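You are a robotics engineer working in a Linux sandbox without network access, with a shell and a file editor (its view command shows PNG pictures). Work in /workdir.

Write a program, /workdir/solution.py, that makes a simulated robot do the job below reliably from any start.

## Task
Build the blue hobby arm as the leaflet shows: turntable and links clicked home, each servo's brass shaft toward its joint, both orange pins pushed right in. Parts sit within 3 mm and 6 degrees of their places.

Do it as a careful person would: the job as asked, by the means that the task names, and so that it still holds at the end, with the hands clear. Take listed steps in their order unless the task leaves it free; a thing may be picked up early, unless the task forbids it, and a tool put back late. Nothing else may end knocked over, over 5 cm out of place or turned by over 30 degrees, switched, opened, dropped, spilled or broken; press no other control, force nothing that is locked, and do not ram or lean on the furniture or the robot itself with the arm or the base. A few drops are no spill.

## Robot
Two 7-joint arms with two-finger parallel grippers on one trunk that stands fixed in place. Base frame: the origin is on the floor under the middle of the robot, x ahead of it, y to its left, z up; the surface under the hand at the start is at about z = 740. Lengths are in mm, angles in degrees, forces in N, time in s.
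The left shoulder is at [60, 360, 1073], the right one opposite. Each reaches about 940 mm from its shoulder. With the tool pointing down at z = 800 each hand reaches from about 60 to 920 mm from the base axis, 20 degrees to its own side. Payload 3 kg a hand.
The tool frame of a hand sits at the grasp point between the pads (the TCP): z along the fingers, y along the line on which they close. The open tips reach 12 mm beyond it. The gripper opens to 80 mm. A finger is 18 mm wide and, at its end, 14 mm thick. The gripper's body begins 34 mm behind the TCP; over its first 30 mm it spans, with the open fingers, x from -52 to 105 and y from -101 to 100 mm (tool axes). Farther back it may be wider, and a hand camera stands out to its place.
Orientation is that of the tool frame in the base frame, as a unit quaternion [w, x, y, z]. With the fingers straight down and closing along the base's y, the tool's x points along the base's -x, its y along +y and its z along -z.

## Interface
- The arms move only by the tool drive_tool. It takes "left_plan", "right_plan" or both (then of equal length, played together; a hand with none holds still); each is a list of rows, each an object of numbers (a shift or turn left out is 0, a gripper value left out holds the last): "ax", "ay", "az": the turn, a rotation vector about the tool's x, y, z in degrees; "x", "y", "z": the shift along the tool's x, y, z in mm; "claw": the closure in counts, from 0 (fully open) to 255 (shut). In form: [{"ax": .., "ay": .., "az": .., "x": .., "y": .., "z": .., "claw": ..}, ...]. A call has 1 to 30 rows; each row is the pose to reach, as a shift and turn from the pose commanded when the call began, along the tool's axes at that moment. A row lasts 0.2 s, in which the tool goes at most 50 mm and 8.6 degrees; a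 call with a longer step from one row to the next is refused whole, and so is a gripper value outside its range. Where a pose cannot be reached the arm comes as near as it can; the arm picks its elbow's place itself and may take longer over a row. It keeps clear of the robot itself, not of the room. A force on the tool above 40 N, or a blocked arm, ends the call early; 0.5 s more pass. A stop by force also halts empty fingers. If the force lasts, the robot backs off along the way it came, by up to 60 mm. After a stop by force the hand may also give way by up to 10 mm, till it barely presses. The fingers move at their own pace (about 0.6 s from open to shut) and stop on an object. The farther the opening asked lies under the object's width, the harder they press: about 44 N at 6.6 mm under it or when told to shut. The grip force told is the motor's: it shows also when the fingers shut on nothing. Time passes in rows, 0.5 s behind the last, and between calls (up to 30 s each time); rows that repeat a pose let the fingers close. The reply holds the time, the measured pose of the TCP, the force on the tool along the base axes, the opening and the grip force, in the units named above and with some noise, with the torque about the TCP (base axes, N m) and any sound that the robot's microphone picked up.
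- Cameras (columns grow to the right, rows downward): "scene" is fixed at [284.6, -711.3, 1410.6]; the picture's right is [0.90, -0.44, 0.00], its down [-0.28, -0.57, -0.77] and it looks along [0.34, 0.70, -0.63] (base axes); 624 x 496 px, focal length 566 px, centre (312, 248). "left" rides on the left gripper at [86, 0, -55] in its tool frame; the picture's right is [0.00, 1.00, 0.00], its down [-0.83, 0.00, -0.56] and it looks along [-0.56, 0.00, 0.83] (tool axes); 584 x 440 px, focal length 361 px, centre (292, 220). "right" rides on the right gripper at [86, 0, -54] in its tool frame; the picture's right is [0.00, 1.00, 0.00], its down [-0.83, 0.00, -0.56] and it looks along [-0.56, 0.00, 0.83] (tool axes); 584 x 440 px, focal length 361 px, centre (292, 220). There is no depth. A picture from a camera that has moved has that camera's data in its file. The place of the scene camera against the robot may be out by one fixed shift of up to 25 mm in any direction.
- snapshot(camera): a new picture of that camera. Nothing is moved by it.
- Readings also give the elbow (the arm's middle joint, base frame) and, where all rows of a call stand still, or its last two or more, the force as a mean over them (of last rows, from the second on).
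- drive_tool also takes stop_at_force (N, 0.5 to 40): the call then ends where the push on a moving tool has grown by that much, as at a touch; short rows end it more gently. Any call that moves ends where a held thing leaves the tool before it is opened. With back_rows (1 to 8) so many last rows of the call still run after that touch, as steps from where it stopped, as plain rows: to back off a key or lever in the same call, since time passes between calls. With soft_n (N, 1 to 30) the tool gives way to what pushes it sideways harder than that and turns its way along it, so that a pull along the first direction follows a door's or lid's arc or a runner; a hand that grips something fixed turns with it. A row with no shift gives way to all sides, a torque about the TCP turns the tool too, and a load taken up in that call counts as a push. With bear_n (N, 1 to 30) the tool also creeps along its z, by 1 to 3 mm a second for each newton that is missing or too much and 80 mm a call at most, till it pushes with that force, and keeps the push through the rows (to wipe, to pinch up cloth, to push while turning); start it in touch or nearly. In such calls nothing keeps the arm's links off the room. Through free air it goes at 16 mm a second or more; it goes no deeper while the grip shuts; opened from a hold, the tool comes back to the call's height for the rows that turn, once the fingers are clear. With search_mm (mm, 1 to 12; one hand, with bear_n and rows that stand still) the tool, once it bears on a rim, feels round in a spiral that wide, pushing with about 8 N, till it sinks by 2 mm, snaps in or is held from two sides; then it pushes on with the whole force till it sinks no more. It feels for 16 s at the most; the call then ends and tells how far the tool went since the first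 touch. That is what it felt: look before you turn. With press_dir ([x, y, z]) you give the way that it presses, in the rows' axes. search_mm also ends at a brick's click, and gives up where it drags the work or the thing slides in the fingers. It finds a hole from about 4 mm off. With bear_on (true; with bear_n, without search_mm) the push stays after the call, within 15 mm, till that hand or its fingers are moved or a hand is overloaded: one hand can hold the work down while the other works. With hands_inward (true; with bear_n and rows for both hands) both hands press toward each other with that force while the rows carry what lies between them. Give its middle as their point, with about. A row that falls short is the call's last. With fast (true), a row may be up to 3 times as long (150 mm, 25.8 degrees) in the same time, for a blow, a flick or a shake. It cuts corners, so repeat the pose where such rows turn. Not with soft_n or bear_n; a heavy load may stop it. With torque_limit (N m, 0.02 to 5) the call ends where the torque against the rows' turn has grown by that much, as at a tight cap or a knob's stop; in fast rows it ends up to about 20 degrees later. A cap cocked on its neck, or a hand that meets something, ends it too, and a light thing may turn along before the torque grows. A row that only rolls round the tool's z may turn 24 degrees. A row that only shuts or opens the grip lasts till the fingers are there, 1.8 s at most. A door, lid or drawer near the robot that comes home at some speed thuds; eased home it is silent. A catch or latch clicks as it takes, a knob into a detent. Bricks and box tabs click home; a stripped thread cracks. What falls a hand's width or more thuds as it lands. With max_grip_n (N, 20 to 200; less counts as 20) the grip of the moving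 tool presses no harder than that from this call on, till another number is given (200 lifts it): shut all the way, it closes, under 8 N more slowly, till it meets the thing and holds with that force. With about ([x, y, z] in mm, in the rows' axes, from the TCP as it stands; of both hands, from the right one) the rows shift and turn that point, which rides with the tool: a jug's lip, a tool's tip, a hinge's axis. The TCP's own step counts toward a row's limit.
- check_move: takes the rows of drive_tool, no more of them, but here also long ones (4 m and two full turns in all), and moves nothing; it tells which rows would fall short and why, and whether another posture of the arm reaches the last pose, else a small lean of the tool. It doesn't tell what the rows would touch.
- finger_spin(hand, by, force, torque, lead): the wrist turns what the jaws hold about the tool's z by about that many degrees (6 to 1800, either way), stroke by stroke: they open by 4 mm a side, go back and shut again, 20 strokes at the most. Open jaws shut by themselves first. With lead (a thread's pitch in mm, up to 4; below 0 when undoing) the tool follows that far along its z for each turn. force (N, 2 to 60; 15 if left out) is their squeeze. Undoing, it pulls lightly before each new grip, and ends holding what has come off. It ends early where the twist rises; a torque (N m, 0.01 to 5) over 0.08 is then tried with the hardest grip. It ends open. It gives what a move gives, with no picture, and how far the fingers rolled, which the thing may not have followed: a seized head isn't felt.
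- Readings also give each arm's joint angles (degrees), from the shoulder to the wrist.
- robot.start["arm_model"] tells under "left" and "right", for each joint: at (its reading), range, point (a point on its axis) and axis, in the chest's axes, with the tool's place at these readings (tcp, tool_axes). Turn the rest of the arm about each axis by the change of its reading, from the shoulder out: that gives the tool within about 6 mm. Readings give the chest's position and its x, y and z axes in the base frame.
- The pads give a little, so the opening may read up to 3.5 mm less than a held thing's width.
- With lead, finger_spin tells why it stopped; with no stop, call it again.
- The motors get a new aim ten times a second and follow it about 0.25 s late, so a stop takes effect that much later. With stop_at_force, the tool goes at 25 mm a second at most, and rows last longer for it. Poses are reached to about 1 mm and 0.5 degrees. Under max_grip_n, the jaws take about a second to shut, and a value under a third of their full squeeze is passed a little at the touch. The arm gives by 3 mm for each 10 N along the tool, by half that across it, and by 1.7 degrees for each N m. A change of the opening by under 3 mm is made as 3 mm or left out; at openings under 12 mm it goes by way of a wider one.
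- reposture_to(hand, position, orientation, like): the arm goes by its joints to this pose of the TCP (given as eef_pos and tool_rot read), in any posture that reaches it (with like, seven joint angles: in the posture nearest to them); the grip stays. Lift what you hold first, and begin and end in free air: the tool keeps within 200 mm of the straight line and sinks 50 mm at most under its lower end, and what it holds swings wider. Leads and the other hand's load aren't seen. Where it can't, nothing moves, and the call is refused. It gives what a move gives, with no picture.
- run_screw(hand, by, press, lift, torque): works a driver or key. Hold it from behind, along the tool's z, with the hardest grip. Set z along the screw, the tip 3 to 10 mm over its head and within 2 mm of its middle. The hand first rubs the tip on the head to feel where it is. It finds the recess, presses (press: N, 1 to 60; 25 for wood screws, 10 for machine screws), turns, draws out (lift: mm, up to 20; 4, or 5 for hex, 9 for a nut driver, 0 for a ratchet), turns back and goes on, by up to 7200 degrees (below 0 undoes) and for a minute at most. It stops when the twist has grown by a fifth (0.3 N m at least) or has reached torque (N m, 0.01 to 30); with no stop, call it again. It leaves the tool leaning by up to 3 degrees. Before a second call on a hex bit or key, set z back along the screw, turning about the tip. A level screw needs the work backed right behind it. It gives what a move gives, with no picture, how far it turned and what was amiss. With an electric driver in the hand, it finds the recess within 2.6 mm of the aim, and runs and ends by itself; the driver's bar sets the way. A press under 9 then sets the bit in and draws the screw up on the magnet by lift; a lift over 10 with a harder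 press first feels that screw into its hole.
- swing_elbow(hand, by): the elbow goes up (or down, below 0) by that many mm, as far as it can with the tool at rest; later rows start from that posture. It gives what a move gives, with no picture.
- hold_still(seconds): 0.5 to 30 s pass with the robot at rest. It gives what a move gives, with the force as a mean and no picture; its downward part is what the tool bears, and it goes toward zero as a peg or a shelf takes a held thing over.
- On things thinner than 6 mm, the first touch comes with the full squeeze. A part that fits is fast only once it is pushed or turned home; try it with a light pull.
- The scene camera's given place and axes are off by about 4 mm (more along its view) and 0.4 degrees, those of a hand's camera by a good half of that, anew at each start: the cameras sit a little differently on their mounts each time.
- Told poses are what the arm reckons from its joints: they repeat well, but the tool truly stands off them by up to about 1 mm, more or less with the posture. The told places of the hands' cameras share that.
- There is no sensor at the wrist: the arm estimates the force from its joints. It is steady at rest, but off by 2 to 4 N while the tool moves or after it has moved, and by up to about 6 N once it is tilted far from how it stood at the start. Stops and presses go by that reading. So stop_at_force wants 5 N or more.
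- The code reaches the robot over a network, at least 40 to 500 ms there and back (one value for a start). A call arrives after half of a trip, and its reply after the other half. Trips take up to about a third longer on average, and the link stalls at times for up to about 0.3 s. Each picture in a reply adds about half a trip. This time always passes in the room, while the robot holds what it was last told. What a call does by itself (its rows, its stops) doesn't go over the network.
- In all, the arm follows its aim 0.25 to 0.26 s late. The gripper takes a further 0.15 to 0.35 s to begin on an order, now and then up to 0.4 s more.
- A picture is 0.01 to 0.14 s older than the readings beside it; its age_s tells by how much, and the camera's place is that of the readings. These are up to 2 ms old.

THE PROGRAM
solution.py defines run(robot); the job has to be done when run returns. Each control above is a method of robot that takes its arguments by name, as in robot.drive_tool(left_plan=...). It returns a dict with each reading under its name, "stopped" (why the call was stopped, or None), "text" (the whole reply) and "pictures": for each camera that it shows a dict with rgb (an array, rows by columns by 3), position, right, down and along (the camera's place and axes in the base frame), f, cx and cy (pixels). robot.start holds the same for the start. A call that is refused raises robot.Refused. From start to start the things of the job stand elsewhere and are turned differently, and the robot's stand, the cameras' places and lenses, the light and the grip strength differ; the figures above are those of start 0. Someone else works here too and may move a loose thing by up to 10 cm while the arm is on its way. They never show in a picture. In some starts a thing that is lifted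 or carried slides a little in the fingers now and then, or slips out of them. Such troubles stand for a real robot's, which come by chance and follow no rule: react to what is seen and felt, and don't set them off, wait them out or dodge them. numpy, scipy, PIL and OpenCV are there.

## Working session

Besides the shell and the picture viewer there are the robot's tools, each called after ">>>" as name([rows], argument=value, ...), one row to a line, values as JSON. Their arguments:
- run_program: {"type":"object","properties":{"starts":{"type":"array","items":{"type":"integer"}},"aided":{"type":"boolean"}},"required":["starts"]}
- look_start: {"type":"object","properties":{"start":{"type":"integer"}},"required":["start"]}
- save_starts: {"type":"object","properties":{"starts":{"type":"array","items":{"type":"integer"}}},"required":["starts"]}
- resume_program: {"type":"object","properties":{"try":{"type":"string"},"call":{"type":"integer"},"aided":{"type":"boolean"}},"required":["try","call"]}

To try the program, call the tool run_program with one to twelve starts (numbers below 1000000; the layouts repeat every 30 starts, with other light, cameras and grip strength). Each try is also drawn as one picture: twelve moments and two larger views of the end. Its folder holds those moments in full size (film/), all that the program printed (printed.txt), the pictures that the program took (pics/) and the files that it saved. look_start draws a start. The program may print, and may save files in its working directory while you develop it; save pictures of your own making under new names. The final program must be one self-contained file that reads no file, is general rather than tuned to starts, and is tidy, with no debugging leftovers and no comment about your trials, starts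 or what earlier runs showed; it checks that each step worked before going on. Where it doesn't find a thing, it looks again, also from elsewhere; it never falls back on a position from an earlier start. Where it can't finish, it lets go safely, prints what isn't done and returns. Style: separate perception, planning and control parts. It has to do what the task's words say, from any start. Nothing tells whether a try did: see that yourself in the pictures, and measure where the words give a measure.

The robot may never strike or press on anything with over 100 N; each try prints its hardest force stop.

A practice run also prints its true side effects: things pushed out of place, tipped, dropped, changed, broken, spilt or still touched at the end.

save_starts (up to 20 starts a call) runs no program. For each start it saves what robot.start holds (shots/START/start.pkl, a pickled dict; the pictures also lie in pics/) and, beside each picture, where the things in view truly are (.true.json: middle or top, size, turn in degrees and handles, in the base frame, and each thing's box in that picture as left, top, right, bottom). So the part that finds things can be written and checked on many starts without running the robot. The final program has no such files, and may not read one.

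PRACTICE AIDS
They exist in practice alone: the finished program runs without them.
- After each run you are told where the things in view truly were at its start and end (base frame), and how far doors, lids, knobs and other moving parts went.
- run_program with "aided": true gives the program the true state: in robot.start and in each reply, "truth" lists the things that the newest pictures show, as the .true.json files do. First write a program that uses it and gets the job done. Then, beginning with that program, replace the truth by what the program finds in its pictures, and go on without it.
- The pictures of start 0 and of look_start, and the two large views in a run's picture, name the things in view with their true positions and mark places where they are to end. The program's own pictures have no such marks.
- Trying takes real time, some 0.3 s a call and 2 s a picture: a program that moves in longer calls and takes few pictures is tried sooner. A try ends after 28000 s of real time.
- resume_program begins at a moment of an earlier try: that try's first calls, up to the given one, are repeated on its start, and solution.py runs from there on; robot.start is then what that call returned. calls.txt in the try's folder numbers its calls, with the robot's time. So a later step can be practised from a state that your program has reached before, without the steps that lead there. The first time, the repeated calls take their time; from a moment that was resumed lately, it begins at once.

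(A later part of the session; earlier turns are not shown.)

```bash
cd /workdir && ls && wc -l src/*.py && cat src/a_head.py src/b_geometry.py src/c_kit.py
```

```text
__pycache__
dev
m.png
m2.png
m3.png
m_scene.png
pics
runs
shots
solution.py
src
start0
    17 src/a_head.py
   292 src/b_geometry.py
   311 src/c_kit.py
   178 src/d_view.py
   125 src/e_fit.py
   279 src/f_search.py
   129 src/ff_scene.py
   250 src/g_arm.py
   352 src/h_plan.py
   118 src/i_machine.py
   571 src/j_build.py
  2622 total
"""Builds the blue hobby arm of the leaflet with a two-armed robot.

The file has five parts: geometry, the kit's shapes, perception, planning and
control. Lengths are in mm, forces in N and angles in degrees unless a name
says otherwise. A pose is a 4 x 4 matrix.
"""
import math
from contextlib import contextmanager
from functools import cached_property, lru_cache, partial
from itertools import product

import cv2
import numpy as np
from scipy import ndimage
from scipy.sparse.csgraph import dijkstra
from scipy.spatial import ConvexHull, cKDTree
from scipy.spatial.transform import Rotation


# ============================================================== GEOMETRY

X, Y, Z = np.eye(3)


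def unit(v):
    v = np.asarray(v, float)
    return v / np.maximum(np.linalg.norm(v, axis=-1, keepdims=True), 1e-12)


def pose(rotation=None, position=(0, 0, 0)):
    out = np.eye(4)
    if rotation is not None:
        out[:3, :3] = rotation
    out[:3, 3] = position
    return out


def shift(*offset):
    return pose(None, np.ravel(offset))


def turn(axis, degrees):
    return pose(Rotation.from_rotvec(unit(axis) * math.radians(degrees)).as_matrix())


def inverse(poses):
    out = np.zeros_like(poses)
    back = np.swapaxes(poses[..., :3, :3], -1, -2)
    out[..., :3, :3] = back
    out[..., :3, 3] = -(back @ poses[..., :3, 3:])[..., 0]
    out[..., 3, 3] = 1
    return out


def apply(poses, points):
    """One point or n points, moved by one pose or by each of several."""
    places = poses[..., :3, 3] if points.ndim == 1 else poses[..., None, :3, 3]
    return points @ np.swapaxes(poses[..., :3, :3], -1, -2) + places


def nudged(start, steps, centre):
    """Poses shifted by the first three numbers of a step and turned about a centre by the rest (radians)."""
    spins = Rotation.from_rotvec(steps[..., 3:].reshape(-1, 3)).as_matrix().reshape(steps.shape[:-1] + (3, 3))
    places = centre + steps[..., :3] + (spins @ (start[..., :3, 3] - centre)[..., None])[..., 0]
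    out = np.tile(np.eye(4), places.shape[:-1] + (1, 1))
    out[..., :3, :3], out[..., :3, 3] = spins @ start[..., :3, :3], places
    return out


def step_between(a, b, centre):
    """The step that nudges pose a to pose b."""
    move = b @ inverse(a)
    return np.concatenate([apply(move, centre) - centre, Rotation.from_matrix(move[:3, :3]).as_rotvec()])


def angle_between(a, b):
    """The turn from one pose to another."""
    trace = (a[..., :3, :3] * b[..., :3, :3]).sum((-1, -2))
    return np.degrees(np.arccos(np.clip((trace - 1) / 2, -1, 1)))


def blend(a, b, share):
    """The pose that lies a share of the straight way from a to b."""
    spin = Rotation.from_matrix(a[:3, :3].T @ b[:3, :3]).as_rotvec()
    return pose(a[:3, :3] @ Rotation.from_rotvec(spin * share).as_matrix(),
                a[:3, 3] + (b[:3, 3] - a[:3, 3]) * share)


def spread(points, count):
    """Indices of so many of the points, as far apart as can be."""
    chosen, distance = [0], np.full(len(points), np.inf)
    while len(chosen) < min(count, len(points)):
        distance = np.minimum(distance, np.linalg.norm(points - points[chosen[-1]], axis=1))
        chosen.append(int(distance.argmax()))
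    return np.array(chosen)


def circle(radius, count, phase=0.0):
    angles = (np.arange(count) + phase) * 2 * np.pi / count
    return radius * np.stack([np.cos(angles), np.sin(angles)], 1)


def sphere(count):
    """Evenly spread directions."""
    heights, angles = 1 - (2 * np.arange(count) + 1) / count, np.arange(count) * np.pi * (3 - math.sqrt(5))
    radii = np.sqrt(1 - heights ** 2)
    return np.stack([radii * np.cos(angles), radii * np.sin(angles), heights], 1)


def lifted(outline, height):
    return np.column_stack([outline, np.full(len(outline), float(height))])


class Solid:
    """A convex body between two parallel outlines, with the lines that it shows."""

    def __init__(self, bottom, top, colour, lines=(), barrels=()):
        self.bottom, self.top, self.colour = bottom, top, colour
        self.lines, self.barrels, self.corners = list(lines), list(barrels), np.vstack([bottom, top])
        along = np.roll(bottom, -1, 0) - bottom
        up = unit(np.cross(along[0], along[1]))
        self.normals = np.vstack([unit(np.cross(along, top - bottom)), -up, up])
        self.offsets = (self.normals * np.vstack([bottom, bottom[:1], top[:1]])).sum(1)

    def moved(self, frame):
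        return Solid(apply(frame, self.bottom), apply(frame, self.top), self.colour,
                     [apply(frame, line) for line in self.lines],
                     [(apply(frame, ends), radius) for ends, radius in self.barrels])

    def faces(self):
        count = len(self.bottom)
        sides = [np.array([self.bottom[i], self.bottom[(i + 1) % count],
                           self.top[(i + 1) % count], self.top[i]]) for i in range(count)]
        return sides + [self.bottom, self.top]


def closed(points):
    return np.vstack([points, points[:1]])


def prism(outline, low, high, colour):
    bottom, top = lifted(outline, low), lifted(outline, high)
    lines = [closed(bottom), closed(top)] + [np.array(pair) for pair in zip(bottom, top)]
    return [Solid(bottom, top, colour, lines)]


def box(xs, ys, zs, colour):
    """A box; each extent is a pair of limits or a width about the origin."""
    (x0, x1), (y0, y1), (z0, z1) = [sorted(e) if np.ndim(e) else (-e / 2, e / 2) for e in (xs, ys, zs)]
    return prism(np.array([[x0, y0], [x1, y0], [x1, y1], [x0, y1]], float), z0, z1, colour)


def rim(radius, height):
    return closed(lifted(circle(radius, 72), height))


def rod(radius, low, high, colour, tip_radius=None, sides=16):
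    tip = radius if tip_radius is None else tip_radius
    barrels = [(np.array([low * Z, high * Z]), radius)] if tip_radius is None else []
    return [Solid(lifted(circle(radius, sides), low), lifted(circle(tip, sides), high), colour,
                  [rim(radius, low), rim(tip, high)], barrels)]


def tube(inner, outer, low, high, colour, sides=16):
    near, far = circle(inner / math.cos(math.pi / sides), sides), circle(outer, sides)
    outlines = [np.array([near[i - 1], far[i - 1], far[i], near[i]]) for i in range(sides)]
    solids = [Solid(lifted(outline, low), lifted(outline, high), colour) for outline in outlines]
    solids[0].lines = [rim(radius, height) for radius in (inner, outer) for height in (low, high)]
    solids[0].barrels = [(np.array([low * Z, high * Z]), outer)]
    return solids


def walls(outer_x, outer_y, inner_x, inner_y, zs, colour):
    """The four walls of a socket."""
    ox, oy, ix, iy = [e if np.ndim(e) else (-e / 2, e / 2) for e in (outer_x, outer_y, inner_x, inner_y)]
    return (box((ox[0], ix[0]), oy, zs, colour) + box((ix[1], ox[1]), oy, zs, colour)
            + box(ix, (oy[0], iy[0]), zs, colour) + box(ix, (iy[1], oy[1]), zs, colour))


def placed(frame, solids):
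    return [solid.moved(frame) for solid in solids]


UPRIGHT = pose(np.array([X, Z, -Y]).T)


def plate(outline, ys, colour):
    """A plate between two values of y, from its outline in x and z."""
    return placed(UPRIGHT, prism(np.array(outline, float), -max(ys), -min(ys), colour))


def cheek(width, low, centre, ys, colour, hole_colour):
    """An upright plate with a round top and a pin hole in its middle."""
    arc = circle(width / 2, 24)[:13] + (0, centre)
    body = plate(np.vstack([[(-width / 2, low), (width / 2, low)], arc]), ys, colour)
    hole = placed(shift(0, 0, centre) @ UPRIGHT, rod(4.4, -max(ys) - 0.02, -min(ys) + 0.02, hole_colour, sides=8))
    body[0].lines, hole[0].barrels = body[0].lines[:4], []
    return body + hole


class Shape:
    """A rigid thing: a union of convex solids."""

    def __init__(self, solids):
        self.solids = solids
        self.normals = np.vstack([s.normals for s in solids]).astype(np.float32)
        self.offsets = np.concatenate([s.offsets for s in solids]).astype(np.float32)
        self.firsts = np.cumsum([0] + [len(s.offsets) for s in solids[:-1]])
        self.corners = np.vstack([s.corners for s in solids])
        self.low, self.high = self.corners.min(0), self.corners.max(0)
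        self.centre = (self.low + self.high) / 2
        self.radius = np.linalg.norm(self.corners - self.centre, axis=1).max()
        self.segments = np.vstack([np.stack([line[:-1], line[1:]], 1) for s in solids for line in s.lines])
        self.barrels = [barrel for s in solids for barrel in s.barrels]

    def depths(self, points):
        """How far each point lies outside each solid (below 0: inside)."""
        above = points.astype(np.float32) @ self.normals.T - self.offsets
        return np.maximum.reduceat(above, self.firsts, axis=1)

    def depth(self, points):
        return self.depths(points).min(1)

    def gap(self, points, limit):
        """Like depth, but no more than the limit, which makes it much faster."""
        out = np.full(points.shape[:-1], limit, np.float32)
        near = ((points > self.low - limit) & (points < self.high + limit)).all(-1)
        close = points[near]
        if len(close):
            batches = np.array_split(close, len(close) // 20000 + 1)
            out[near] = np.minimum(np.concatenate([self.depth(batch) for batch in batches]), limit)
        return out

    def hits(self, eye, points, shrink=0.0):
        """Where the rays from the eye first enter the shape, as shares of the
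        way to the points (inf: nowhere), and which solid they enter."""
        gap = self.offsets - np.float32(shrink) - self.normals @ eye.astype(np.float32)
        rate = (points - eye).astype(np.float32) @ self.normals.T
        rate[np.abs(rate) < 1e-6] = 1e-6
        share = gap / rate
        enter = np.maximum.reduceat(np.where(rate < 0, share, np.float32(0)), self.firsts, axis=1)
        leave = np.minimum.reduceat(np.where(rate > 0, share, np.float32(np.inf)), self.firsts, axis=1)
        enter[enter >= leave] = np.inf
        return enter.min(1), enter.argmin(1)

    @cached_property
    def crease_marks(self):
        """Points about 1.5 mm apart on the real creases: segment numbers and shares."""
        lengths = np.linalg.norm(self.segments[:, 1] - self.segments[:, 0], axis=1)
        ends = np.cumsum(lengths)
        at = np.arange(0.75, ends[-1], 1.5)
        index = np.searchsorted(ends, at)
        share = 1 - (ends[index] - at) / lengths[index]
        points, tangents = self.on_segments(index, share)
        side = unit(np.cross(tangents, [0.53, 0.31, 0.79]))
        around = circle(0.45, 24, 0.5)
        probes = points[:, None] + around[:, :1] * side[:, None] + around[:, 1:] * np.cross(tangents, side)[:, None]
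        depths = np.vstack([self.depths(part) for part in np.array_split(probes.reshape(-1, 3), 24)])
        inside = (depths.min(1) < 0).reshape(-1, 24)
        colours = np.array([s.colour for s in self.solids])[depths.argmin(1)].reshape(-1, 24)
        filled = inside.sum(1)
        two_colours = np.where(inside, colours, -1).max(1) != np.where(inside, colours, 99).min(1)
        real = (filled < 23) & ((np.abs(filled - 12) > 1) | two_colours)
        for i, j in sorted(cKDTree(points).query_pairs(0.8)):
            if real[i] and abs(tangents[i] @ tangents[j]) > 0.9:
                real[j] = False
        return index[real], share[real]

    def on_segments(self, index, share):
        start, end = self.segments[index, 0], self.segments[index, 1]
        return start + (end - start) * share[:, None], unit(end - start)

    @cached_property
    def creases(self):
        return self.on_segments(*self.crease_marks)

    def contours(self, eye):
        """Points and tangents of the lines along which round walls turn away from the eye."""
        points, tangents = [np.zeros((0, 3))], [np.zeros((0, 3))]
        for (start, end), radius in self.barrels:
            axis = unit(end - start)
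            out = eye - start - axis * ((eye - start) @ axis)
            near = min(radius / max(np.linalg.norm(out), 1e-6), 1.0)
            count = int(np.linalg.norm(end - start) / 1.5 + 0.25)
            spine = start + (end - start) * ((np.arange(count) + 0.5) / max(count, 1))[:, None]
            for sign in (-1, 1):
                side = near * unit(out) + sign * math.sqrt(1 - near ** 2) * np.cross(axis, unit(out))
                points.append(spine + radius * side)
                tangents.append(np.tile(axis, (count, 1)))
        return np.vstack(points), np.vstack(tangents)

    def skin(self, spacing):
        """Points on the outer surface, about so far apart, with normals and colours."""
        points, normals, colours = [], [], []
        for solid in self.solids:
            for face, normal in zip(solid.faces(), solid.normals):
                u = unit(face[1] - face[0])
                axes = np.array([u, np.cross(normal, u)])
                flat = (face - face[0]) @ axes.T
                ticks = [lo + (hi - lo) * (np.arange(n) + 0.5) / n for lo, hi in zip(flat.min(0), flat.max(0))
                         for n in [max(1, round((hi - lo) / spacing))]]
                grid = face[0] + np.stack(np.meshgrid(*ticks), -1).reshape(-1, 2) @ axes
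                grid = grid[(grid @ solid.normals.T - solid.offsets).max(1) < 1e-3]
                points.append(grid)
                normals.append(np.tile(normal, (len(grid), 1)))
                colours.append(np.full(len(grid), solid.colour))
        points, normals, colours = np.vstack(points), np.vstack(normals), np.concatenate(colours)
        outer = self.depth(points + 0.2 * normals) > 0
        return points[outer], normals[outer], colours[outer]


# ================================================= THE KIT AND THE HANDS
# In a part's own frame z is up, x is the way that the finished arm points and
# y runs along the pins. A pin's own z runs from its head to its tip.

TABLE = 740.0
WOOD, BLUE, NAVY, BLACK, ORANGE, GREY, WHITE, BRASS, METAL, OTHER = range(10)


class Kind:
    """A sort of thing. A site is a place for the pads: (middle, closing axis, width, cost)."""

    def __init__(self, name, solids, sites=(), turns=1, reversible=False, upright=False):
        self.name, self.shape, self.sites, self.upright = name, Shape(solids), sites, upright
        self.half_turns = [shift(self.shape.centre) @ turn(axis, 180) @ shift(-self.shape.centre) for axis in (X, Y, Z)]
        self.symmetries = np.array([side @ turn(Z, 360 * i / turns) for i in range(turns)
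                                    for side in [np.eye(4)] + self.half_turns[:reversible]])

    @cached_property
    def skin(self):
        return self.shape.skin(max(2.5, self.shape.radius / 25))

    @cached_property
    def patches(self):
        """Some points of the skin for each of its colours."""
        colours = self.skin[2]
        groups = [np.flatnonzero(colours == colour) for colour in set(colours) - {OTHER}]
        chosen = np.concatenate([group[spread(self.skin[0][group], 250)] for group in groups])
        return [part[chosen] for part in self.skin]

    @cached_property
    def probes(self):
        """A few points just off the skin."""
        points, normals, _ = self.skin
        return (points + 0.5 * normals)[spread(points, 48)]

    @cached_property
    def mass_centre(self):
        inner = np.random.default_rng(0).uniform(self.shape.low, self.shape.high, (20000, 3))
        return inner[self.shape.depth(inner) < 0].mean(0)

    def laid(self, ups):
        """Poses on a level top at z = 0 with these directions up, less those that are alike."""
        kept = []
        for up, apart in ups:
            if all((self.symmetries[:, :3, :3] @ up @ old).max() < math.cos(math.radians(min(apart, spacing)))
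                   for old, spacing in kept):
                kept.append((up, apart))
        turned = [pose(Rotation.align_vectors([Z], [up])[0].as_matrix()) for up, _ in kept]
        return np.array([shift(0, 0, -apply(rest, self.shape.corners)[:, 2].min()) @ rest for rest in turned])

    @cached_property
    def rests(self):
        """The poses in which it lies still on a level top, and first the one in which it is used."""
        centre, ups = self.mass_centre, [(Z, 6)]
        faces = np.unique(ConvexHull(self.shape.corners).equations.round(3), axis=0)
        for face in faces[np.argsort(-(faces[:, :3] @ centre + faces[:, 3]))]:
            foot = centre - face[:3] * (face[:3] @ centre + face[3])
            if (faces[:, :3] @ foot + faces[:, 3]).max() < 0.02 and not self.upright:
                ups.append((unit(-face[:3]), 14))
        return self.laid(ups)

    @cached_property
    def firm_rests(self):
        """The rests from which it does not tip easily."""
        firm = []
        for rest in self.rests:
            corners, centre = apply(rest, self.shape.corners), apply(rest, self.mass_centre)
            feet = corners[corners[:, 2] < 0.4, None, :2] + circle(0.1, 4)
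            edges = ConvexHull(feet.reshape(-1, 2)).equations
            firm.append(-(edges[:, :2] @ centre[:2] + edges[:, 2]).max() > 0.2 * centre[2])
        return self.rests[firm]

    @cached_property
    def leanings(self):
        """Poses in which it may lean on something."""
        return self.laid([(up, 9) for up in sphere(60 + round(1.5 * self.shape.radius))])

    def apart(self, a, b):
        """How far the shape's corners lie apart at the most, between a pose and each of some others."""
        corners = self.shape.low + (self.shape.high - self.shape.low) * np.array(list(np.ndindex(2, 2, 2)))
        moved = apply(b, corners)[..., None, :, :] - apply(a @ self.symmetries, corners)
        return np.linalg.norm(moved, axis=-1).max(-1).min(-1)


class Thing:
    """One thing of a kind, at a pose."""

    def __init__(self, kind, where):
        self.kind, self.pose = kind, where

    @property
    def body(self):
        return self.kind.shape, self.pose

    @property
    def centre(self):
        return apply(self.pose, self.kind.shape.centre)

    @property
    def probes(self):
        return apply(self.pose, self.kind.probes)


def base_solids():
    solids = rod(45.9, 0, 4.2, BLUE, sides=32) + tube(14.6, 17.4, 4, 10.9, BLUE)
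    post = box((23.05, 33.3), 11.8, (4, 19.9), BLUE) + box((29.7, 33.3), 11.8, (19.9, 23.8), BLUE)
    for angle in (45, 135, 225, 315):
        solids += placed(turn(Z, angle), post)
    for x in (-39, 39):
        solids += placed(shift(x, 0, 0), rod(3.8, 4, 6.8, METAL, sides=8))
    return solids


def clevis(floor):
    """Two cheeks with the socket for a link's tenon between them."""
    solids = []
    for side in (-1, 1):
        solids += cheek(31.7, floor, floor + 30, (side * 7.47, side * 12.88), BLUE, OTHER)
        solids += box((side * 10.47, side * 15.85), 14.94, (floor, floor + 17.85), BLUE)
    return solids


def tenon():
    body, hole = cheek(19.85, 0.6, 30, (-6.9, 6.9), BLUE, OTHER)
    return [body, hole]


def slotted(length, slot, width):
    """A beam along z with a slot through it."""
    solids = box(width, 13.8, (0, slot[0]), BLUE)
    for side in (-1, 1):
        solids += box((side * 2.28, side * width / 2), 13.8, slot, BLUE)
    return solids + (box(width, 13.8, (slot[1], length), BLUE) if length > slot[1] else [])


def turntable_solids():
    return (rod(41.8, 0.2, 5.8, BLUE, sides=32) + placed(shift(0, -15.82, 0), clevis(5.9))
            + walls(26.8, (-3, 38.25), 21.05, (0.38, 35.4), (5.8, 14.75), BLUE))


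def upper_arm_solids():
    head = (box(31.7, 25.76, (79.05, 88), BLUE) + clevis(88) + box(18.6, (12.88, 42.8), (95.1, 98), BLUE)
            + walls(18.6, (12.88, 42.8), 13.05, (16.03, 39.98), (98, 106.85), BLUE))
    beam = placed(shift(3.1, 0, 40) @ turn(Y, 27.85), slotted(50, (11.9, 50), 16.65))
    return tenon() + beam + placed(shift(28, 0, 0), head)


def forearm_solids():
    beam = placed(shift(5, 0, 31.05) @ turn(Y, 90), slotted(65.1, (12.9, 57), 15.75))
    wrist = (box(18.35, 16.55, (21.2, 25), BLUE) + walls(18.35, 16.55, 12.9, 10.9, (25, 39), BLUE)
             + box((9.17, 25.45), 16.55, (21.2, 32.95), BLUE))
    return tenon() + beam + placed(shift(79.27, 0, 0), wrist)


def finger_socket(floor, colour):
    return (walls(15.4, 15.4, 9.93, 9.93, (floor, floor + 10), colour)
            + box((7.7, 16.9), 13.7, (floor, floor + 10), colour))


def palm_solids():
    solids = (box(12, 10, (1.5, 14.4), BLUE) + box((-7.9, 10.7), 17.9, (14.4, 18.9), BLUE)
              + box((10.7, 26.45), 23.5, (11.8, 18.9), BLUE) + box((10.65, 35.45), 59.75, (8.1, 11.8), BLUE)
              + box((-6.85, 15.8), 11.3, (18.9, 36.3), NAVY) + box((-4, 13), 9.3, (35.5, 36.35), WHITE))
    for y in (-22, 22):
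        solids += placed(shift(18.55, y, 0), finger_socket(11.8, BLUE))
    return solids


def finger_solids():
    return (box(9, 9, (1.5, 10.1), BLUE) + box((-6.7, 16.75), 12.6, (10.1, 25.3), BLUE)
            + box((16.75, 47.7), 3.7, (10.1, 25.3), BLUE))


def servo_solids(size, label, shaft, colour):
    """A servo with its label on top and its brass shaft toward -y."""
    (width, length, height), (level, radius, out) = size, shaft
    boss = rod(2 * radius, length / 2, length / 2 + 1.2, colour, sides=8)
    return (box(width, length, (0, height), colour) + box(*label, (height - 1, height + 0.05), WHITE)
            + placed(shift(0, 0, level) @ UPRIGHT, boss + rod(radius, length / 2 + 1.2, out, BRASS, sides=8)))


def pin_solids():
    return (prism(circle(7.97 / math.cos(math.pi / 8), 8, 0.5), -16, 0, ORANGE)
            + rod(3.95, 0, 23.2, ORANGE, sides=8) + rod(3.95, 23.2, 25, ORANGE, tip_radius=2.5, sides=8))


def link_stand_solids():
    solids = box(320, 56, (0, 5), GREY) + box((42, 56), 14, (5, 26), GREY) + box((134, 147), 17, (5, 13), GREY)
    for x, top in ((-132.5, 23), (-30, 21)):
        solids += placed(shift(x, 0, 0), walls(27, 21, 21, 15, (5, top), GREY))
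    return solids + placed(shift(122, 0, 0), walls(18.6, 16.8, 13, 11, (5, 15), GREY))


def finger_stand_solids():
    return box(62, 84, (0, 5), GREY) + [solid for y in (-24, 24)
                                        for solid in placed(shift(-15, y, 0), finger_socket(5, GREY))]


def leaflet_solids():
    """A sheet that leans back, toward +y, over its foot plate."""
    wedge = plate([(0, 0), (193, 0), (135, 265)], (-210, 210), WHITE)[0]
    (foot, back, top), (far_foot, far_back, far_top) = wedge.bottom, wedge.top
    wedge.lines = [np.array([back, foot, top, far_top, far_foot, far_back]), np.array([foot, far_foot])]
    return placed(turn(Z, 90), [wedge])


LEAFLET = Kind("leaflet", leaflet_solids(), upright=True)
BASE = Kind("base", base_solids(), turns=2, upright=True)
LINK_STAND = Kind("link stand", link_stand_solids(), upright=True)
FINGER_STAND = Kind("finger stand", finger_stand_solids(), upright=True)
MOTOR = Kind("base motor",
             rod(13.95, 0.5, 18.4, METAL) + rod(4.3, 18.4, 20.4, METAL, sides=8) + rod(2.45, 20.4, 29.6, BRASS, sides=8),
             [((0, 0, 18), Y, 28, 0), ((0, 0, 13), Y, 28, 1)], turns=24)
RING = Kind("ring bearing",
            tube(22, 24, 0, 9.9, METAL) + tube(24, 26.9, 0, 9.9, BLACK) + tube(26.9, 28.85, 0, 9.9, METAL),
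            [((0, 0, 11), Y, 58, 0)], turns=24, reversible=True)
TURNTABLE = Kind("turntable", turntable_solids(),
                 [((0, -15.8, 36), Y, 26, 0), ((0, -15.8, 42), Y, 26, 0.3), ((0, -15.8, 20), X, 32, 1)])
LARGE_SERVO = Kind("large servo", servo_solids((19.5, 33.5, 39.7), (14.1, (-10, 13.9)), (29.8, 2.8, 19), BLACK),
                   [((0, 2, 29), X, 20, 0), ((0, 0, 20), X, 20, 0.5), ((0, 0, 14), Y, 34, 2), ((0, 0, 20), Z, 40, 2)])
SMALL_SERVO = Kind("small servo", servo_solids((11.65, 22.75, 23.4), (8.5, (-6.1, 10.1)), (17.5, 1.75, 13.9), NAVY),
                   [((0, 1, 20.5), X, 12, 0), ((0, 0, 12), X, 12, 1), ((0, 0, 11.7), Z, 24, 2), ((0, -1, 14), Y, 26, 3)])
ACROSS_BEAM = turn(Y, 27.85)[:3, 0]
UPPER_ARM = Kind("upper arm", upper_arm_solids(),
                 [((x, 0, z), Y, 14, 0) for x, z in ((10, 53), (13.5, 60), (17, 66))]
                 + [((x, 0, z), ACROSS_BEAM, 17, 0.5) for x, z in ((10, 53), (15, 62))]
                 + [((28, 0, z), Y, 26, 0.5) for z in (85, 120)] + [((28, 0, z), X, 32, 1) for z in (90, 112)]
                 + [((0, 0, z), axis, width, 1) for z in (10, 24) for axis, width in ((Y, 14), (X, 20))]
                 + [((28, 34, 101), X, 19, 2), ((28, 34, 101), Z, 12, 2), ((28, 15, 101), Y, 56, 2)])
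FOREARM = Kind("forearm", forearm_solids(),
               [((x, 0, 32), Y, 14, x / 40) for x in (16, 27, 40, 55)] + [((x, 0, 29), Y, 17, 2.5) for x in (79, 96)]
               + [((x, 0, 31), Z, 16, x / 40) for x in (23, 35, 47, 58)]
               + [((79, 0, 30.1), Z, 18, 2.5), ((99, 0, 27), Z, 12, 3), ((0, 0, 10), X, 20, 1), ((0, 0, 14), Y, 14, 1)])
PALM = Kind("gripper palm", palm_solids(),
            [((2, 0, 33), Y, 11.6, 0), ((4.5, 0, 32), X, 23, 0.5), ((22, 0, 17), Y, 60, 1.5)]
            + [((23, y, 17), X, 25, 2.5) for y in (-24, 24)] + [((22, y, 15), Z, 14, 2.5) for y in (-24, 24)])
FINGER = Kind("gripper finger", finger_solids(),
              [((10, 0, 21), Y, 13, 0), ((0, 0, 19), Y, 13, 0.3), ((38, 0, 18), Y, 4, 3), ((20.5, 0, 19), X, 55, 3),
               ((30, 0, 17.7), Z, 15.5, 2), ((41, 0, 17.7), Z, 15.5, 2.5), ((15, 0, 17.7), Z, 15.5, 2)])
PIN = Kind("joint pin", pin_solids(), [((0, 0, -10), Y, 16, 0), ((-4, 0, -10), Y, 16, 0.2)], turns=8)


class Step:
    """A step of the leaflet: a part goes along its way into a seat on an earlier part, which it passes closely for
    the depth. The jaws can take it to within the shortfall; the fingertips push on the button."""

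    def __init__(self, kind, parent, seat, depth, button, clicks=False, way=-Z, shortfall=0.0):
        self.kind, self.parent, self.seat, self.depth, self.clicks = kind, parent, seat, depth, clicks
        self.button, self.way, self.shortfall = np.array(button, float), way, shortfall
        self.levers = parent in (UPPER_ARM, FOREARM, PALM)

    def cost(self, hand):
        """Work high on the arm levers at the turntable's catch; the left hand is best placed to hold it down."""
        return 2.0 * (self.levers and hand == "left")


ALONG_Y = turn(X, -90)
FAR_EDGE = np.array([-29, 0, 5.8])
STEPS = [Step(MOTOR, BASE, shift(0, 0, 5), 8, (0, 0, 29.6)),
         Step(RING, BASE, shift(0, 0, 20), 4, (0, 25, 10)),
         Step(TURNTABLE, BASE, shift(0, 0, 30), 5, (0, -10, 52), clicks=True),
         Step(LARGE_SERVO, TURNTABLE, shift(0, 17.9, 6), 18, (0, 3, 40)),
         Step(UPPER_ARM, TURNTABLE, shift(0, -15.82, 6), 46, (28, 0, 134), clicks=True),
         Step(PIN, TURNTABLE, shift(0, -28.8, 36) @ ALONG_Y, 25, (0, 0, -16), way=Z, shortfall=6),
         Step(FOREARM, UPPER_ARM, shift(28, 0, 88), 46, (27, 0, 38.9), clicks=True),
         Step(PIN, UPPER_ARM, shift(28, -13, 118) @ ALONG_Y, 25, (0, 0, -16), way=Z, shortfall=6),
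         Step(SMALL_SERVO, UPPER_ARM, shift(28, 28, 99.3), 20, (0, 3, 23.4)),
         Step(PALM, FOREARM, shift(79.27, 0, 25), 14, (2, 0, 36.3)),
         Step(FINGER, PALM, shift(18.55, 22, 12), 10, (0, 0, 25.3)),
         Step(FINGER, PALM, shift(18.55, -22, 12), 10, (0, 0, 25.3))]

PAD_MIDDLE, EMPTY_JAWS = 2.6, 0.8


def jaw_solids(opening):
    knee = np.array([(8, -6), (10, -34), (26, -34), (26, -22), (14.5, -4)]) + (opening / 2, 0)
    jaw = (box(17.6, (opening / 2, opening / 2 + 14), (-6.5, 11.7), OTHER)
           + placed(turn(Z, 90), plate(knee, (-10.5, 10.5), OTHER)))
    return jaw + placed(turn(Z, 180), jaw)


def body_solids():
    """The gripper's body with its box, its camera and the wrist behind it."""
    return (plate([(-32, -95), (32, -95), (21, -34), (-21, -34)], (-102, 102), OTHER)
            + box(70, 204, (-155, -95), OTHER) + rod(48, -262, -100, OTHER, sides=8)
            + box((-52, -20), 36, (-82, -44), OTHER) + box((20, 80), 14, (-98, -70), OTHER)
            + plate([(74, -65), (86, -85), (114, -69), (101, -46)], (-15, 15), OTHER))


@lru_cache(None)
def jaw_shape(opening):
    return Shape(jaw_solids(opening))


@lru_cache(None)
def hand_shape(opening):
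    return Shape(jaw_solids(opening) + body_solids())


@lru_cache(None)
def hand_points(opening):
    """Points on a hand, and the room that each of them needs."""
    jaws, body = jaw_shape(opening), Shape(body_solids())
    tips = np.vstack([jaws.corners, jaws.skin(4.5)[0]])
    front, back = np.vstack([body.corners, body.creases[0][::5], body.skin(9)[0]]), body.skin(22)[0]
    front, back = front[front[:, 2] > -62], np.vstack([body.corners, body.creases[0][::12], back])
    back = back[back[:, 2] <= -62]
    room = np.concatenate([np.full(len(part), need) for part, need in ((tips, 1.2), (front, 4), (back, 8))])
    return np.vstack([tips, front, back]).astype(np.float32), room
```

```bash
cd /workdir && cat src/i_machine.py && sed -n 1,330p src/j_build.py
```

```text
# =============================================================== CONTROL


class Trouble(Exception):
    """Something did not go as planned."""


def rows_to(start, goal, pace, ending):
    """The rows that lead straight from one pose to another, slowly over so many mm at the end."""
    move = inverse(start) @ goal
    step = np.concatenate([move[:3, 3], Rotation.from_matrix(move[:3, :3]).as_rotvec(degrees=True)])
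    length = max(np.linalg.norm(step[:3]), 2.5 * np.linalg.norm(step[3:]), 0.01)
    ending = min(ending, length)
    marks = [*np.linspace(0, length - ending, math.ceil((length - ending) / pace) + 1)[1:],
             *np.linspace(length - ending, length, math.ceil(ending / 1.5) + 1)[1:], length, length]
    return [dict(zip(("x", "y", "z", "ax", "ay", "az"), (step * mark / length).tolist())) for mark in marks]


class Machine:
    """The robot's arms, jaws and cameras, with poses as the rigs correct them."""

    def __init__(self, robot):
        self.robot, self.readings = robot, dict(robot.start)
        self.arms = {hand: Arm(robot.start, hand) for hand in HANDS}
        self.rigs = {hand: Rig(inverse(self.told_tool(hand)) @ told_camera(robot.start["pictures"][hand]))
                     for hand in HANDS}
        self.landings, self.popped = {hand: [] for hand in HANDS}, False

    def call(self, control, **arguments):
        try:
            reply = getattr(self.robot, control)(**arguments)
        except self.robot.Refused as refusal:
            raise Trouble(f"the robot refused a move: {refusal}") from None
        self.readings.update(reply)
        self.popped |= "pop" in reply["text"]
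        return reply

    def told_tool(self, hand):
        turned = Rotation.from_quat(np.roll(self.readings[hand + "_tool_rot"], -1))
        return pose(turned.as_matrix(), self.readings[hand + "_eef_pos"])

    def tool(self, hand):
        return self.rigs[hand].true_tool(self.told_tool(hand))

    def joints(self, hand):
        return np.radians(self.readings[hand + "_joint angles"])

    def opening(self, hand):
        return float(np.clip(self.readings[hand + "_grip_width"], 0, 80))

    def force(self, hand):
        return np.array(self.readings[hand + "_ft_force"])

    def picture(self, hand):
        return self.call("snapshot", camera=hand)["pictures"][hand]

    def drive(self, hand, rows, **how):
        return self.call("drive_tool", **{hand + "_plan": rows}, **how)

    def set_opening(self, hand, opening):
        self.drive(hand, [{"claw": round(255 * (1 - opening / 80))}] * 2)

    def glide(self, hand, goal, pace=12, ending=0, **how):
        """Moves the tool straight to a nearby pose. The arm lands a little beside its aim, each time
        otherwise, so the move starts from where the last few landings put it on average."""
        start, landings = self.tool(hand), self.landings[hand]
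        if landings:
            start[:3, 3] = np.mean(landings, 0)
        stopped = self.drive(hand, rows_to(start, goal, pace, ending), **how)["stopped"]
        moved = [] if stopped else [landing + (goal - start)[:3, 3] for landing in landings[-3:]]
        self.landings[hand] = moved + [self.tool(hand)[:3, 3]]

    def feel(self, hand, goal, force=7, ending=14):
        """Glides gently, and stops at a touch; returns how far short of the goal the tool is."""
        self.glide(hand, goal, 5, ending, stop_at_force=force)
        return np.linalg.norm((self.tool(hand) - goal)[:3, 3])

    def push(self, hand, way, limit):
        """Pushes along a direction, step by step and with no force to the side, till something snaps in or the
        force is at its limit; then goes back. Returns whether it snapped."""
        unloaded, axes, gone, snapped = self.force(hand), self.tool(hand)[:3, :3], np.zeros(3), False
        while not snapped and gone @ way < limit:
            felt = self.force(hand) - unloaded
            if -felt @ way > limit:
                break
            step = (1.8 if -felt @ way < 9 else 1) * way + np.clip(0.3 * (felt - felt @ way * way), -0.7, 0.7)
            reply = self.drive(hand, [dict(zip("xyz", (step @ axes).tolist()))] * 3)
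            gone, snapped = gone + step, "snap" in reply["text"]
            if reply["stopped"]:
                return snapped
        self.drive(hand, rows_to(np.eye(4), shift(-gone @ axes), 4, 0))
        return snapped

    def lean(self, hand, force):
        """Bears straight down, and keeps doing so till the hand is moved."""
        self.drive(hand, [{}] * 10, bear_n=force, bear_on=True, press_dir=(-Z @ self.tool(hand)[:3, :3]).tolist())
        self.landings[hand] = []

    def travel(self, mover, tool, joints, insist=False):
        """Takes an arm through free air to a pose, in the posture nearest to these joints; if it must, also by
        a tight way. Returns whether there was a way."""
        arm, hand = mover.arm, mover.arm.hand
        last = arm.solve(tool[None], joints, ease=False, margin=3)[0][0]
        path = mover.path(last) or (mover.tight_path(last) if insist else None)
        if path is None:
            return False
        stages = [stage for start, end in zip([mover.joints] + path, path) for stage in mover.stages(start, end)]
        goals = [*arm.forward(np.array(stages))[0][:-1], shift(self.rigs[hand].offset) @ tool]
        self.landings[hand] = []
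        for goal, posture in zip(goals, stages):
            turned = np.roll(Rotation.from_matrix(goal[:3, :3]).as_quat(), 1)
            reply = self.call("reposture_to", hand=hand, position=goal[:3, 3].tolist(), orientation=turned.tolist(),
                              like=np.degrees(posture).tolist())
            if reply["stopped"]:
                raise Trouble(f"the {hand} arm stopped: {reply['stopped']}")
        return True


# Camera places (x, y, heading, dip) high over the table: the first in the robot's frame, the others from the base.
FIRST_LOOKS = {"right": [(340, -240, 0, 56), (400, -300, 40, 56)], "left": [(340, -40, 0, 56), (400, 300, -40, 56)]}
SURVEY = {"right": [(-130, -215, 0, 62), (-120, -480, 0, 56), (-60, -330, -45, 56), (-150, -535, 90, 56), (70, -495, 90, 56),
                    (100, -175, 135, 56), (30, -275, 180, 64), (-70, -75, -90, 60)],
          "left": [(-330, 225, -45, 56), (-110, 105, 0, 62), (-110, 385, -90, 56), (70, 285, -90, 56), (50, 45, 180, 64),
                   (-10, -75, 90, 60)]}
SURVEY_HEIGHT = TABLE + 370
BASE_LOOKS = [(0, 56, 260), (60, 50, 280), (140, 65, 240), (-70, 56, 260)]


def unseen_space(far):
    """What the arms keep out of till they have seen the table: all that is low, and the leaflet's side."""
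    solids = box((0, 1300), 2000, (TABLE, TABLE + 135), OTHER) + box((far, 1300), 2000, (TABLE, TABLE + 265), OTHER)
    return Space([(Shape(solids), np.eye(4))])


class Observer:
    """Moves the arms through free air and looks at the scene."""

    def __init__(self, robot):
        self.machine = Machine(robot)
        self.planner = Planner(self.machine.arms)
        self.scene, self.unseen = None, unseen_space(800)
        self.holder = self.load = self.grip = None
        self.last_seen = {}

    def space(self, *without):
        return self.unseen or Space(self.scene.bodies(*without), self.scene.clutter)

    @property
    def held(self):
        """The load as a thing in the room."""
        return Thing(self.load.kind, self.machine.tool(self.holder) @ self.load.pose)

    def mover(self, hand, *without):
        machine, idle = self.machine, other(hand)
        space = self.space(*without).beside(machine.arms[idle], machine.joints(idle), machine.opening(idle))
        mover = Mover(machine.arms[hand], space.plus(self.held.body) if self.holder == idle else space,
                      machine.joints(hand), machine.opening(hand))
        if self.holder == hand:
            mover.load, mover.doubt = self.load, 25 * self.grip.is_rough
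        return mover

    def helper(self, hand, tools, *without):
        """A mover for the other hand that keeps clear of this hand at some poses near its own."""
        mover, arm = self.mover(other(hand), *without), self.machine.arms[hand]
        for posture in arm.solve(np.array(tools), self.machine.joints(hand), ease=False, margin=3)[0]:
            mover.space = mover.space.beside(arm, posture, min(self.machine.opening(hand) + 14, 80))
        return mover

    def travel(self, hand, tool, joints):
        if not self.machine.travel(self.mover(hand), tool, joints, insist=True):
            raise Trouble(f"the {hand} arm has no free way")

    def try_travel(self, hand, tool, insist=False):
        """Goes to a pose in any posture; returns whether it could."""
        mover = self.mover(hand)
        (joints,), (cost,) = mover.postures(tool[None])
        return cost < np.inf and mover.room(tool[None])[0] > 5 and self.machine.travel(mover, tool, joints, insist)

    def try_parking(self, hand, insist=False):
        aside = pose(DOWNWARD, (330, 580 * SIDE[hand], 1130))
        return np.linalg.norm((self.machine.tool(hand) - aside)[:3, 3]) < 20 or self.try_travel(hand, aside, insist)

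    def park(self, hand):
        """Takes an arm to its own side; if the other is in the way, that goes first."""
        if not self.try_parking(hand):
            self.try_parking(other(hand))
            if not self.try_parking(hand, insist=True):
                raise Trouble(f"the {hand} arm cannot get out of the way")

    def view(self, hand):
        machine, idle = self.machine, other(hand)
        screen = hand_shape(round(machine.opening(idle))), machine.tool(idle)
        return View(machine.picture(hand), machine.rigs[hand], machine.opening(hand), [screen])

    def views_from(self, hand, looks):
        """Views from those of some camera places (eye, heading, dip) that the hand can get to."""
        self.park(other(hand))
        mount = self.machine.rigs[hand].mount
        return [self.view(hand) for look in looks if self.try_travel(hand, look_pose(mount, *look))]

    def high_views(self, hand, origin, places):
        return self.views_from(hand, [((origin[0] + x, origin[1] + y, SURVEY_HEIGHT), heading, dip)
                                      for x, y, heading, dip in places])

    def look_at(self, mover, points, distance, unlike=()):
        """Takes a hand to where its camera sees some points well; returns whether it could."""
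        hand = mover.arm.hand
        lookouts = self.planner.lookouts(mover, self.machine.rigs[hand].mount, points, distance, unlike)
        return any(self.machine.travel(self.mover(hand), tool, joints) for tool, joints in lookouts[:6])

    def close_views(self, points, count, distance, unlike=()):
        """So many views of some points from different sides, by the nearer hand or else by the other."""
        views, nearer = [], HANDS[int(points[:, 1].mean() < 0)]
        for hand in (nearer, other(nearer)):
            while len(views) < count:
                self.park(other(hand))
                if not self.look_at(self.mover(hand), points, distance, [view.eye for view in [*unlike, *views]]):
                    break
                views.append(self.view(hand))
        return views

    def survey(self):
        """Finds the base, calibrates the cameras on it, and finds all else on the table."""
        views, base = [], None
        for places in zip(*FIRST_LOOKS.values()):
            if not base:
                for hand, place in zip(FIRST_LOOKS, places):
                    views += self.high_views(hand, (0, 0), [place])
                for rig in self.machine.rigs.values():
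                    rig.wood = wood_colour([view.rgb for view in views if view.rig is rig])
                base = find_base(views)
        if not base:
            raise Trouble("the base is nowhere to be seen")
        self.unseen = unseen_space(base.centre[0] + 180)
        for hand in HANDS:
            views += self.high_views(hand, base.centre, SURVEY[hand])
            aims = [(-SIDE[hand] * heading, dip, far) for heading, dip, far in BASE_LOOKS]
            views += self.views_from(hand, [(base.centre - far * sight(heading, dip), heading, dip)
                                            for heading, dip, far in aims])
        self.scene = Scene(base, views)
        for kind in self.scene.missing():
            self.scene.search(kind, views)
        self.scene.map_clutter(views)
        self.unseen = None
        return views

    def find(self, kind, near):
        """Looks for a thing: first round a place, then everywhere."""
        views = self.close_views(lifted(circle(70, 12) + near[:2], TABLE + 10), 3, 300)
        if self.scene.search(kind, views, near[:2] + np.array([[-170], [170]])):
            return
        for hand in HANDS:
            views += self.high_views(hand, self.scene.base.centre, SURVEY[hand])
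        if not self.scene.search(kind, views):
            raise Trouble(f"the {kind.name} is nowhere to be seen")

    def forget(self, thing):
        """Takes a thing out of the scene, to be looked for again."""
        self.scene.things.remove(thing)
        self.last_seen[thing.kind] = thing.centre

    def review(self, thing, views):
        """Corrects the pose of a loose thing, which the last of some views must show; returns the match."""
        match = self.scene.review(thing, views)
        if not match or not match.fits(views[-1]):
            self.forget(thing)
            raise Trouble(f"the {thing.kind.name} is not where it was")
        return match

    def inspect(self, thing):
        """Takes a close look at a loose thing, and returns the views."""
        views = self.close_views(thing.probes, 1, 110 + 1.2 * thing.kind.shape.radius)
        if views:
            self.review(thing, views)
        return views


class Handler(Observer):
    """Picks things up, passes them on and lays them down. The load's pose is in the frame of the holder's tool."""

    @contextmanager
    def attempt(self, tool):
        """Has the planner shun a pose of the tool if what is done there fails."""
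        try:
            yield
        except Trouble:
            self.planner.failed.append(tool)
            raise

    def take(self, hand, kind, grip):
        self.holder, self.load = hand, Thing(kind, inverse(grip.tool))
        self.grip = Grip(grip.tool, grip.width, is_rough=grip.is_rough)

    def check_load(self):
        """Notices if the load has slipped out, or has turned so that the jaws have another opening."""
        if not self.load:
            return
        opening, held = self.machine.opening(self.holder), self.held
        if opening < EMPTY_JAWS:
            self.last_seen[held.kind] = held.centre
            self.holder = self.load = self.grip = None
            raise Trouble(f"the {held.kind.name} slipped out")
        if not self.grip.explains(opening):
            self.grip = Grip(self.grip.tool, opening + 2, is_rough=True)
            raise Trouble(f"the {held.kind.name} has turned in the jaws")

    def see_load(self, views, wobble):
        """Corrects where the load sits in the jaws; the first view is the holder's. Returns the match."""
        before, match = self.load.pose, self.scene.in_jaws(self.load, views, wobble)
        self.grip = Grip(inverse(self.load.pose), self.grip.width, is_rough=not match.is_sound)
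        if not match.is_sound or self.load.kind.apart(before, self.load.pose) > 4:
            raise Trouble(f"the {self.load.kind.name} has slid in the jaws")
        return match

    def close_on(self, hand, grip, goal, retreat, opening):
        """Takes open jaws to a pose and shuts them. If they do not hold the thing as they should, they go back."""
        machine = self.machine
        machine.glide(hand, slid(goal, 0.6 * retreat))
        if machine.feel(hand, goal) < 2.5:
            machine.set_opening(hand, 0)
            if grip.explains(machine.opening(hand)):
                return
            machine.set_opening(hand, opening)
        machine.glide(hand, slid(goal, retreat))
        raise Trouble("the jaws missed")

    def grasp(self, thing, pick, views):
        """Picks a thing up."""
        machine, hand, planned = self.machine, pick.arm.hand, thing.pose
        self.park(other(hand))
        machine.set_opening(hand, pick.opening)
        with self.attempt(pick.tool):
            self.travel(hand, slid(pick.tool, pick.retreat), pick.joints)
        view = self.view(hand)
        match, on_thing = self.review(thing, views + [view]), inverse(planned) @ pick.tool
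        room = self.space().hand_room((thing.pose @ on_thing)[None], pick.opening)[0]
        if room < -0.6 or thing.kind.apart(planned, thing.pose) > 6:
            raise Trouble(f"the {thing.kind.name} lies otherwise than it seemed")
        with self.attempt(pick.tool):
            self.close_on(hand, pick.grip, match.as_seen(view) @ on_thing, pick.retreat, pick.opening)
        self.scene.things.remove(thing)
        self.take(hand, thing.kind, pick.grip)
        machine.feel(hand, slid(machine.tool(hand), pick.lift), 15, 0)
        self.check_load()

    def release(self, access):
        """Lets go of the load, draws the hand back, and returns the part as a thing of the scene."""
        machine, hand, thing = self.machine, self.holder, self.held
        machine.set_opening(hand, access.opening)
        self.scene.things.append(thing)
        self.holder = self.load = self.grip = None
        machine.feel(hand, slid(machine.tool(hand), access.retreat), 12, 4)
        return thing

    def lay_down(self):
        """Lays the load on a bare spot."""
        hand, grip = self.holder, self.grip
        laying = best_of(self.planner.layings(self.space(), self.held, [grip], [hand], self.scene.base))
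        if not laying:
            raise Trouble(f"there is no place for the {self.load.kind.name}")
        self.park(other(hand))
        with self.attempt(laying.tool):
            self.travel(hand, slid(laying.tool, (1.3 if grip.is_rough else 0.6) * laying.lift), laying.joints)
        self.check_load()
        short = self.machine.feel(hand, laying.tool, 5)
        thing = self.release(laying)
        if grip.is_rough or short > 4:
            self.forget(thing)

    def hand_over(self, handover):
        """Passes the load to the other hand."""
        machine, giver, taker, grip = self.machine, self.holder, other(self.holder), handover.taker.grip
        opening, back = grip.opening(Handover.SPARE), shift(-Access.RETREAT * Z)
        with self.attempt(handover.taker.tool):
            self.park(taker)
            self.travel(giver, handover.where @ self.grip.tool, handover.postures[0])
            self.check_load()
            machine.set_opening(taker, opening)
            self.travel(taker, handover.where @ grip.tool @ back, handover.postures[1])
            self.check_load()
            views = [self.view(giver), self.view(taker)]
            goal = self.see_load(views, ARM_WOBBLE).as_seen(views[1]) @ grip.tool
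            self.close_on(taker, grip, goal, -Access.RETREAT * goal[:3, 2], opening)
        machine.set_opening(giver, self.grip.opening(Handover.SPARE))
        self.take(taker, self.load.kind, grip)
        machine.feel(giver, machine.tool(giver) @ back, 12, 4)
        self.check_load()

    def set_aside(self, thing, views):
        """Moves a loose thing to a bare spot; returns whether there was a way to pick it up."""
        space = self.space(thing)
        for find_picks in (self.planner.picks, self.planner.rough_picks):
            picks = varied(find_picks(space, thing), 24)
            layings = self.planner.layings(space, thing, [pick.grip for pick in picks], HANDS, self.scene.base)
            plan = best_of(pairings(picks, layings))
            if plan:
                self.grasp(thing, plan.chosen[0], views)
                self.lay_down()
                return True
        return False


class Fitter(Handler):
    """Puts parts into their seats, presses them home and checks them."""

    def joint_points(self, step, part):
        """Points on a part and on its parent near the place where they meet."""
        points = np.vstack([part.probes, self.scene.parent(step).probes])
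        order = np.argsort(np.linalg.norm(points - self.scene.seat(step)[:3, 3], axis=1))
        return points[order[:len(points) * 2 // 3]]

    def line_up(self, step, fitting, hands):
        """Brings the load straight before its seat, by sight; returns the tool's pose at which it is in."""
        machine, hand, parent = self.machine, self.holder, self.scene.parent(step)
        on_parent = inverse(parent.pose) @ fitting.thing.pose
        for _ in range(4):
            views = [self.view(eye) for eye in hands]
            self.scene.anchor(parent, views, [self.held.body])
            match, place = self.see_load(views, NO_WOBBLE), parent.pose @ on_parent
            goal = machine.tool(hand) @ inverse(views[0].tool) @ place @ self.grip.tool
            _, aside, angle = misplacement(step, place, match.pose)
            if aside < 2 and angle < 2:
                break
            machine.glide(hand, slid(goal, fitting.lift), 4)
        return goal

    def poke(self, hand, touches, way):
        """Brings shut jaws to just before the first of some touches that they can get to. Returns the tool's pose
        at the touch, or None."""
        for _, tool, joints in touches:
            self.machine.set_opening(hand, 0)
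            if self.machine.travel(self.mover(hand), slid(tool, -30 * way), joints):
                return tool
        return None

    @contextmanager
    def steadied(self, step, hand, tools):
        """While a hand works high on the arm, at some poses, the other holds the turntable down if it can."""
        machine, helper, touch = self.machine, other(hand), None
        if step.levers:
            turntable = self.scene.part(TURNTABLE)
            touches = self.planner.touches(self.helper(hand, tools, turntable), turntable, FAR_EDGE, -Z, 0)
            touch = self.poke(helper, touches, -Z)
        if touch is not None:
            machine.glide(helper, slid(touch, 3 * Z), 5)
            machine.lean(helper, 22)
```

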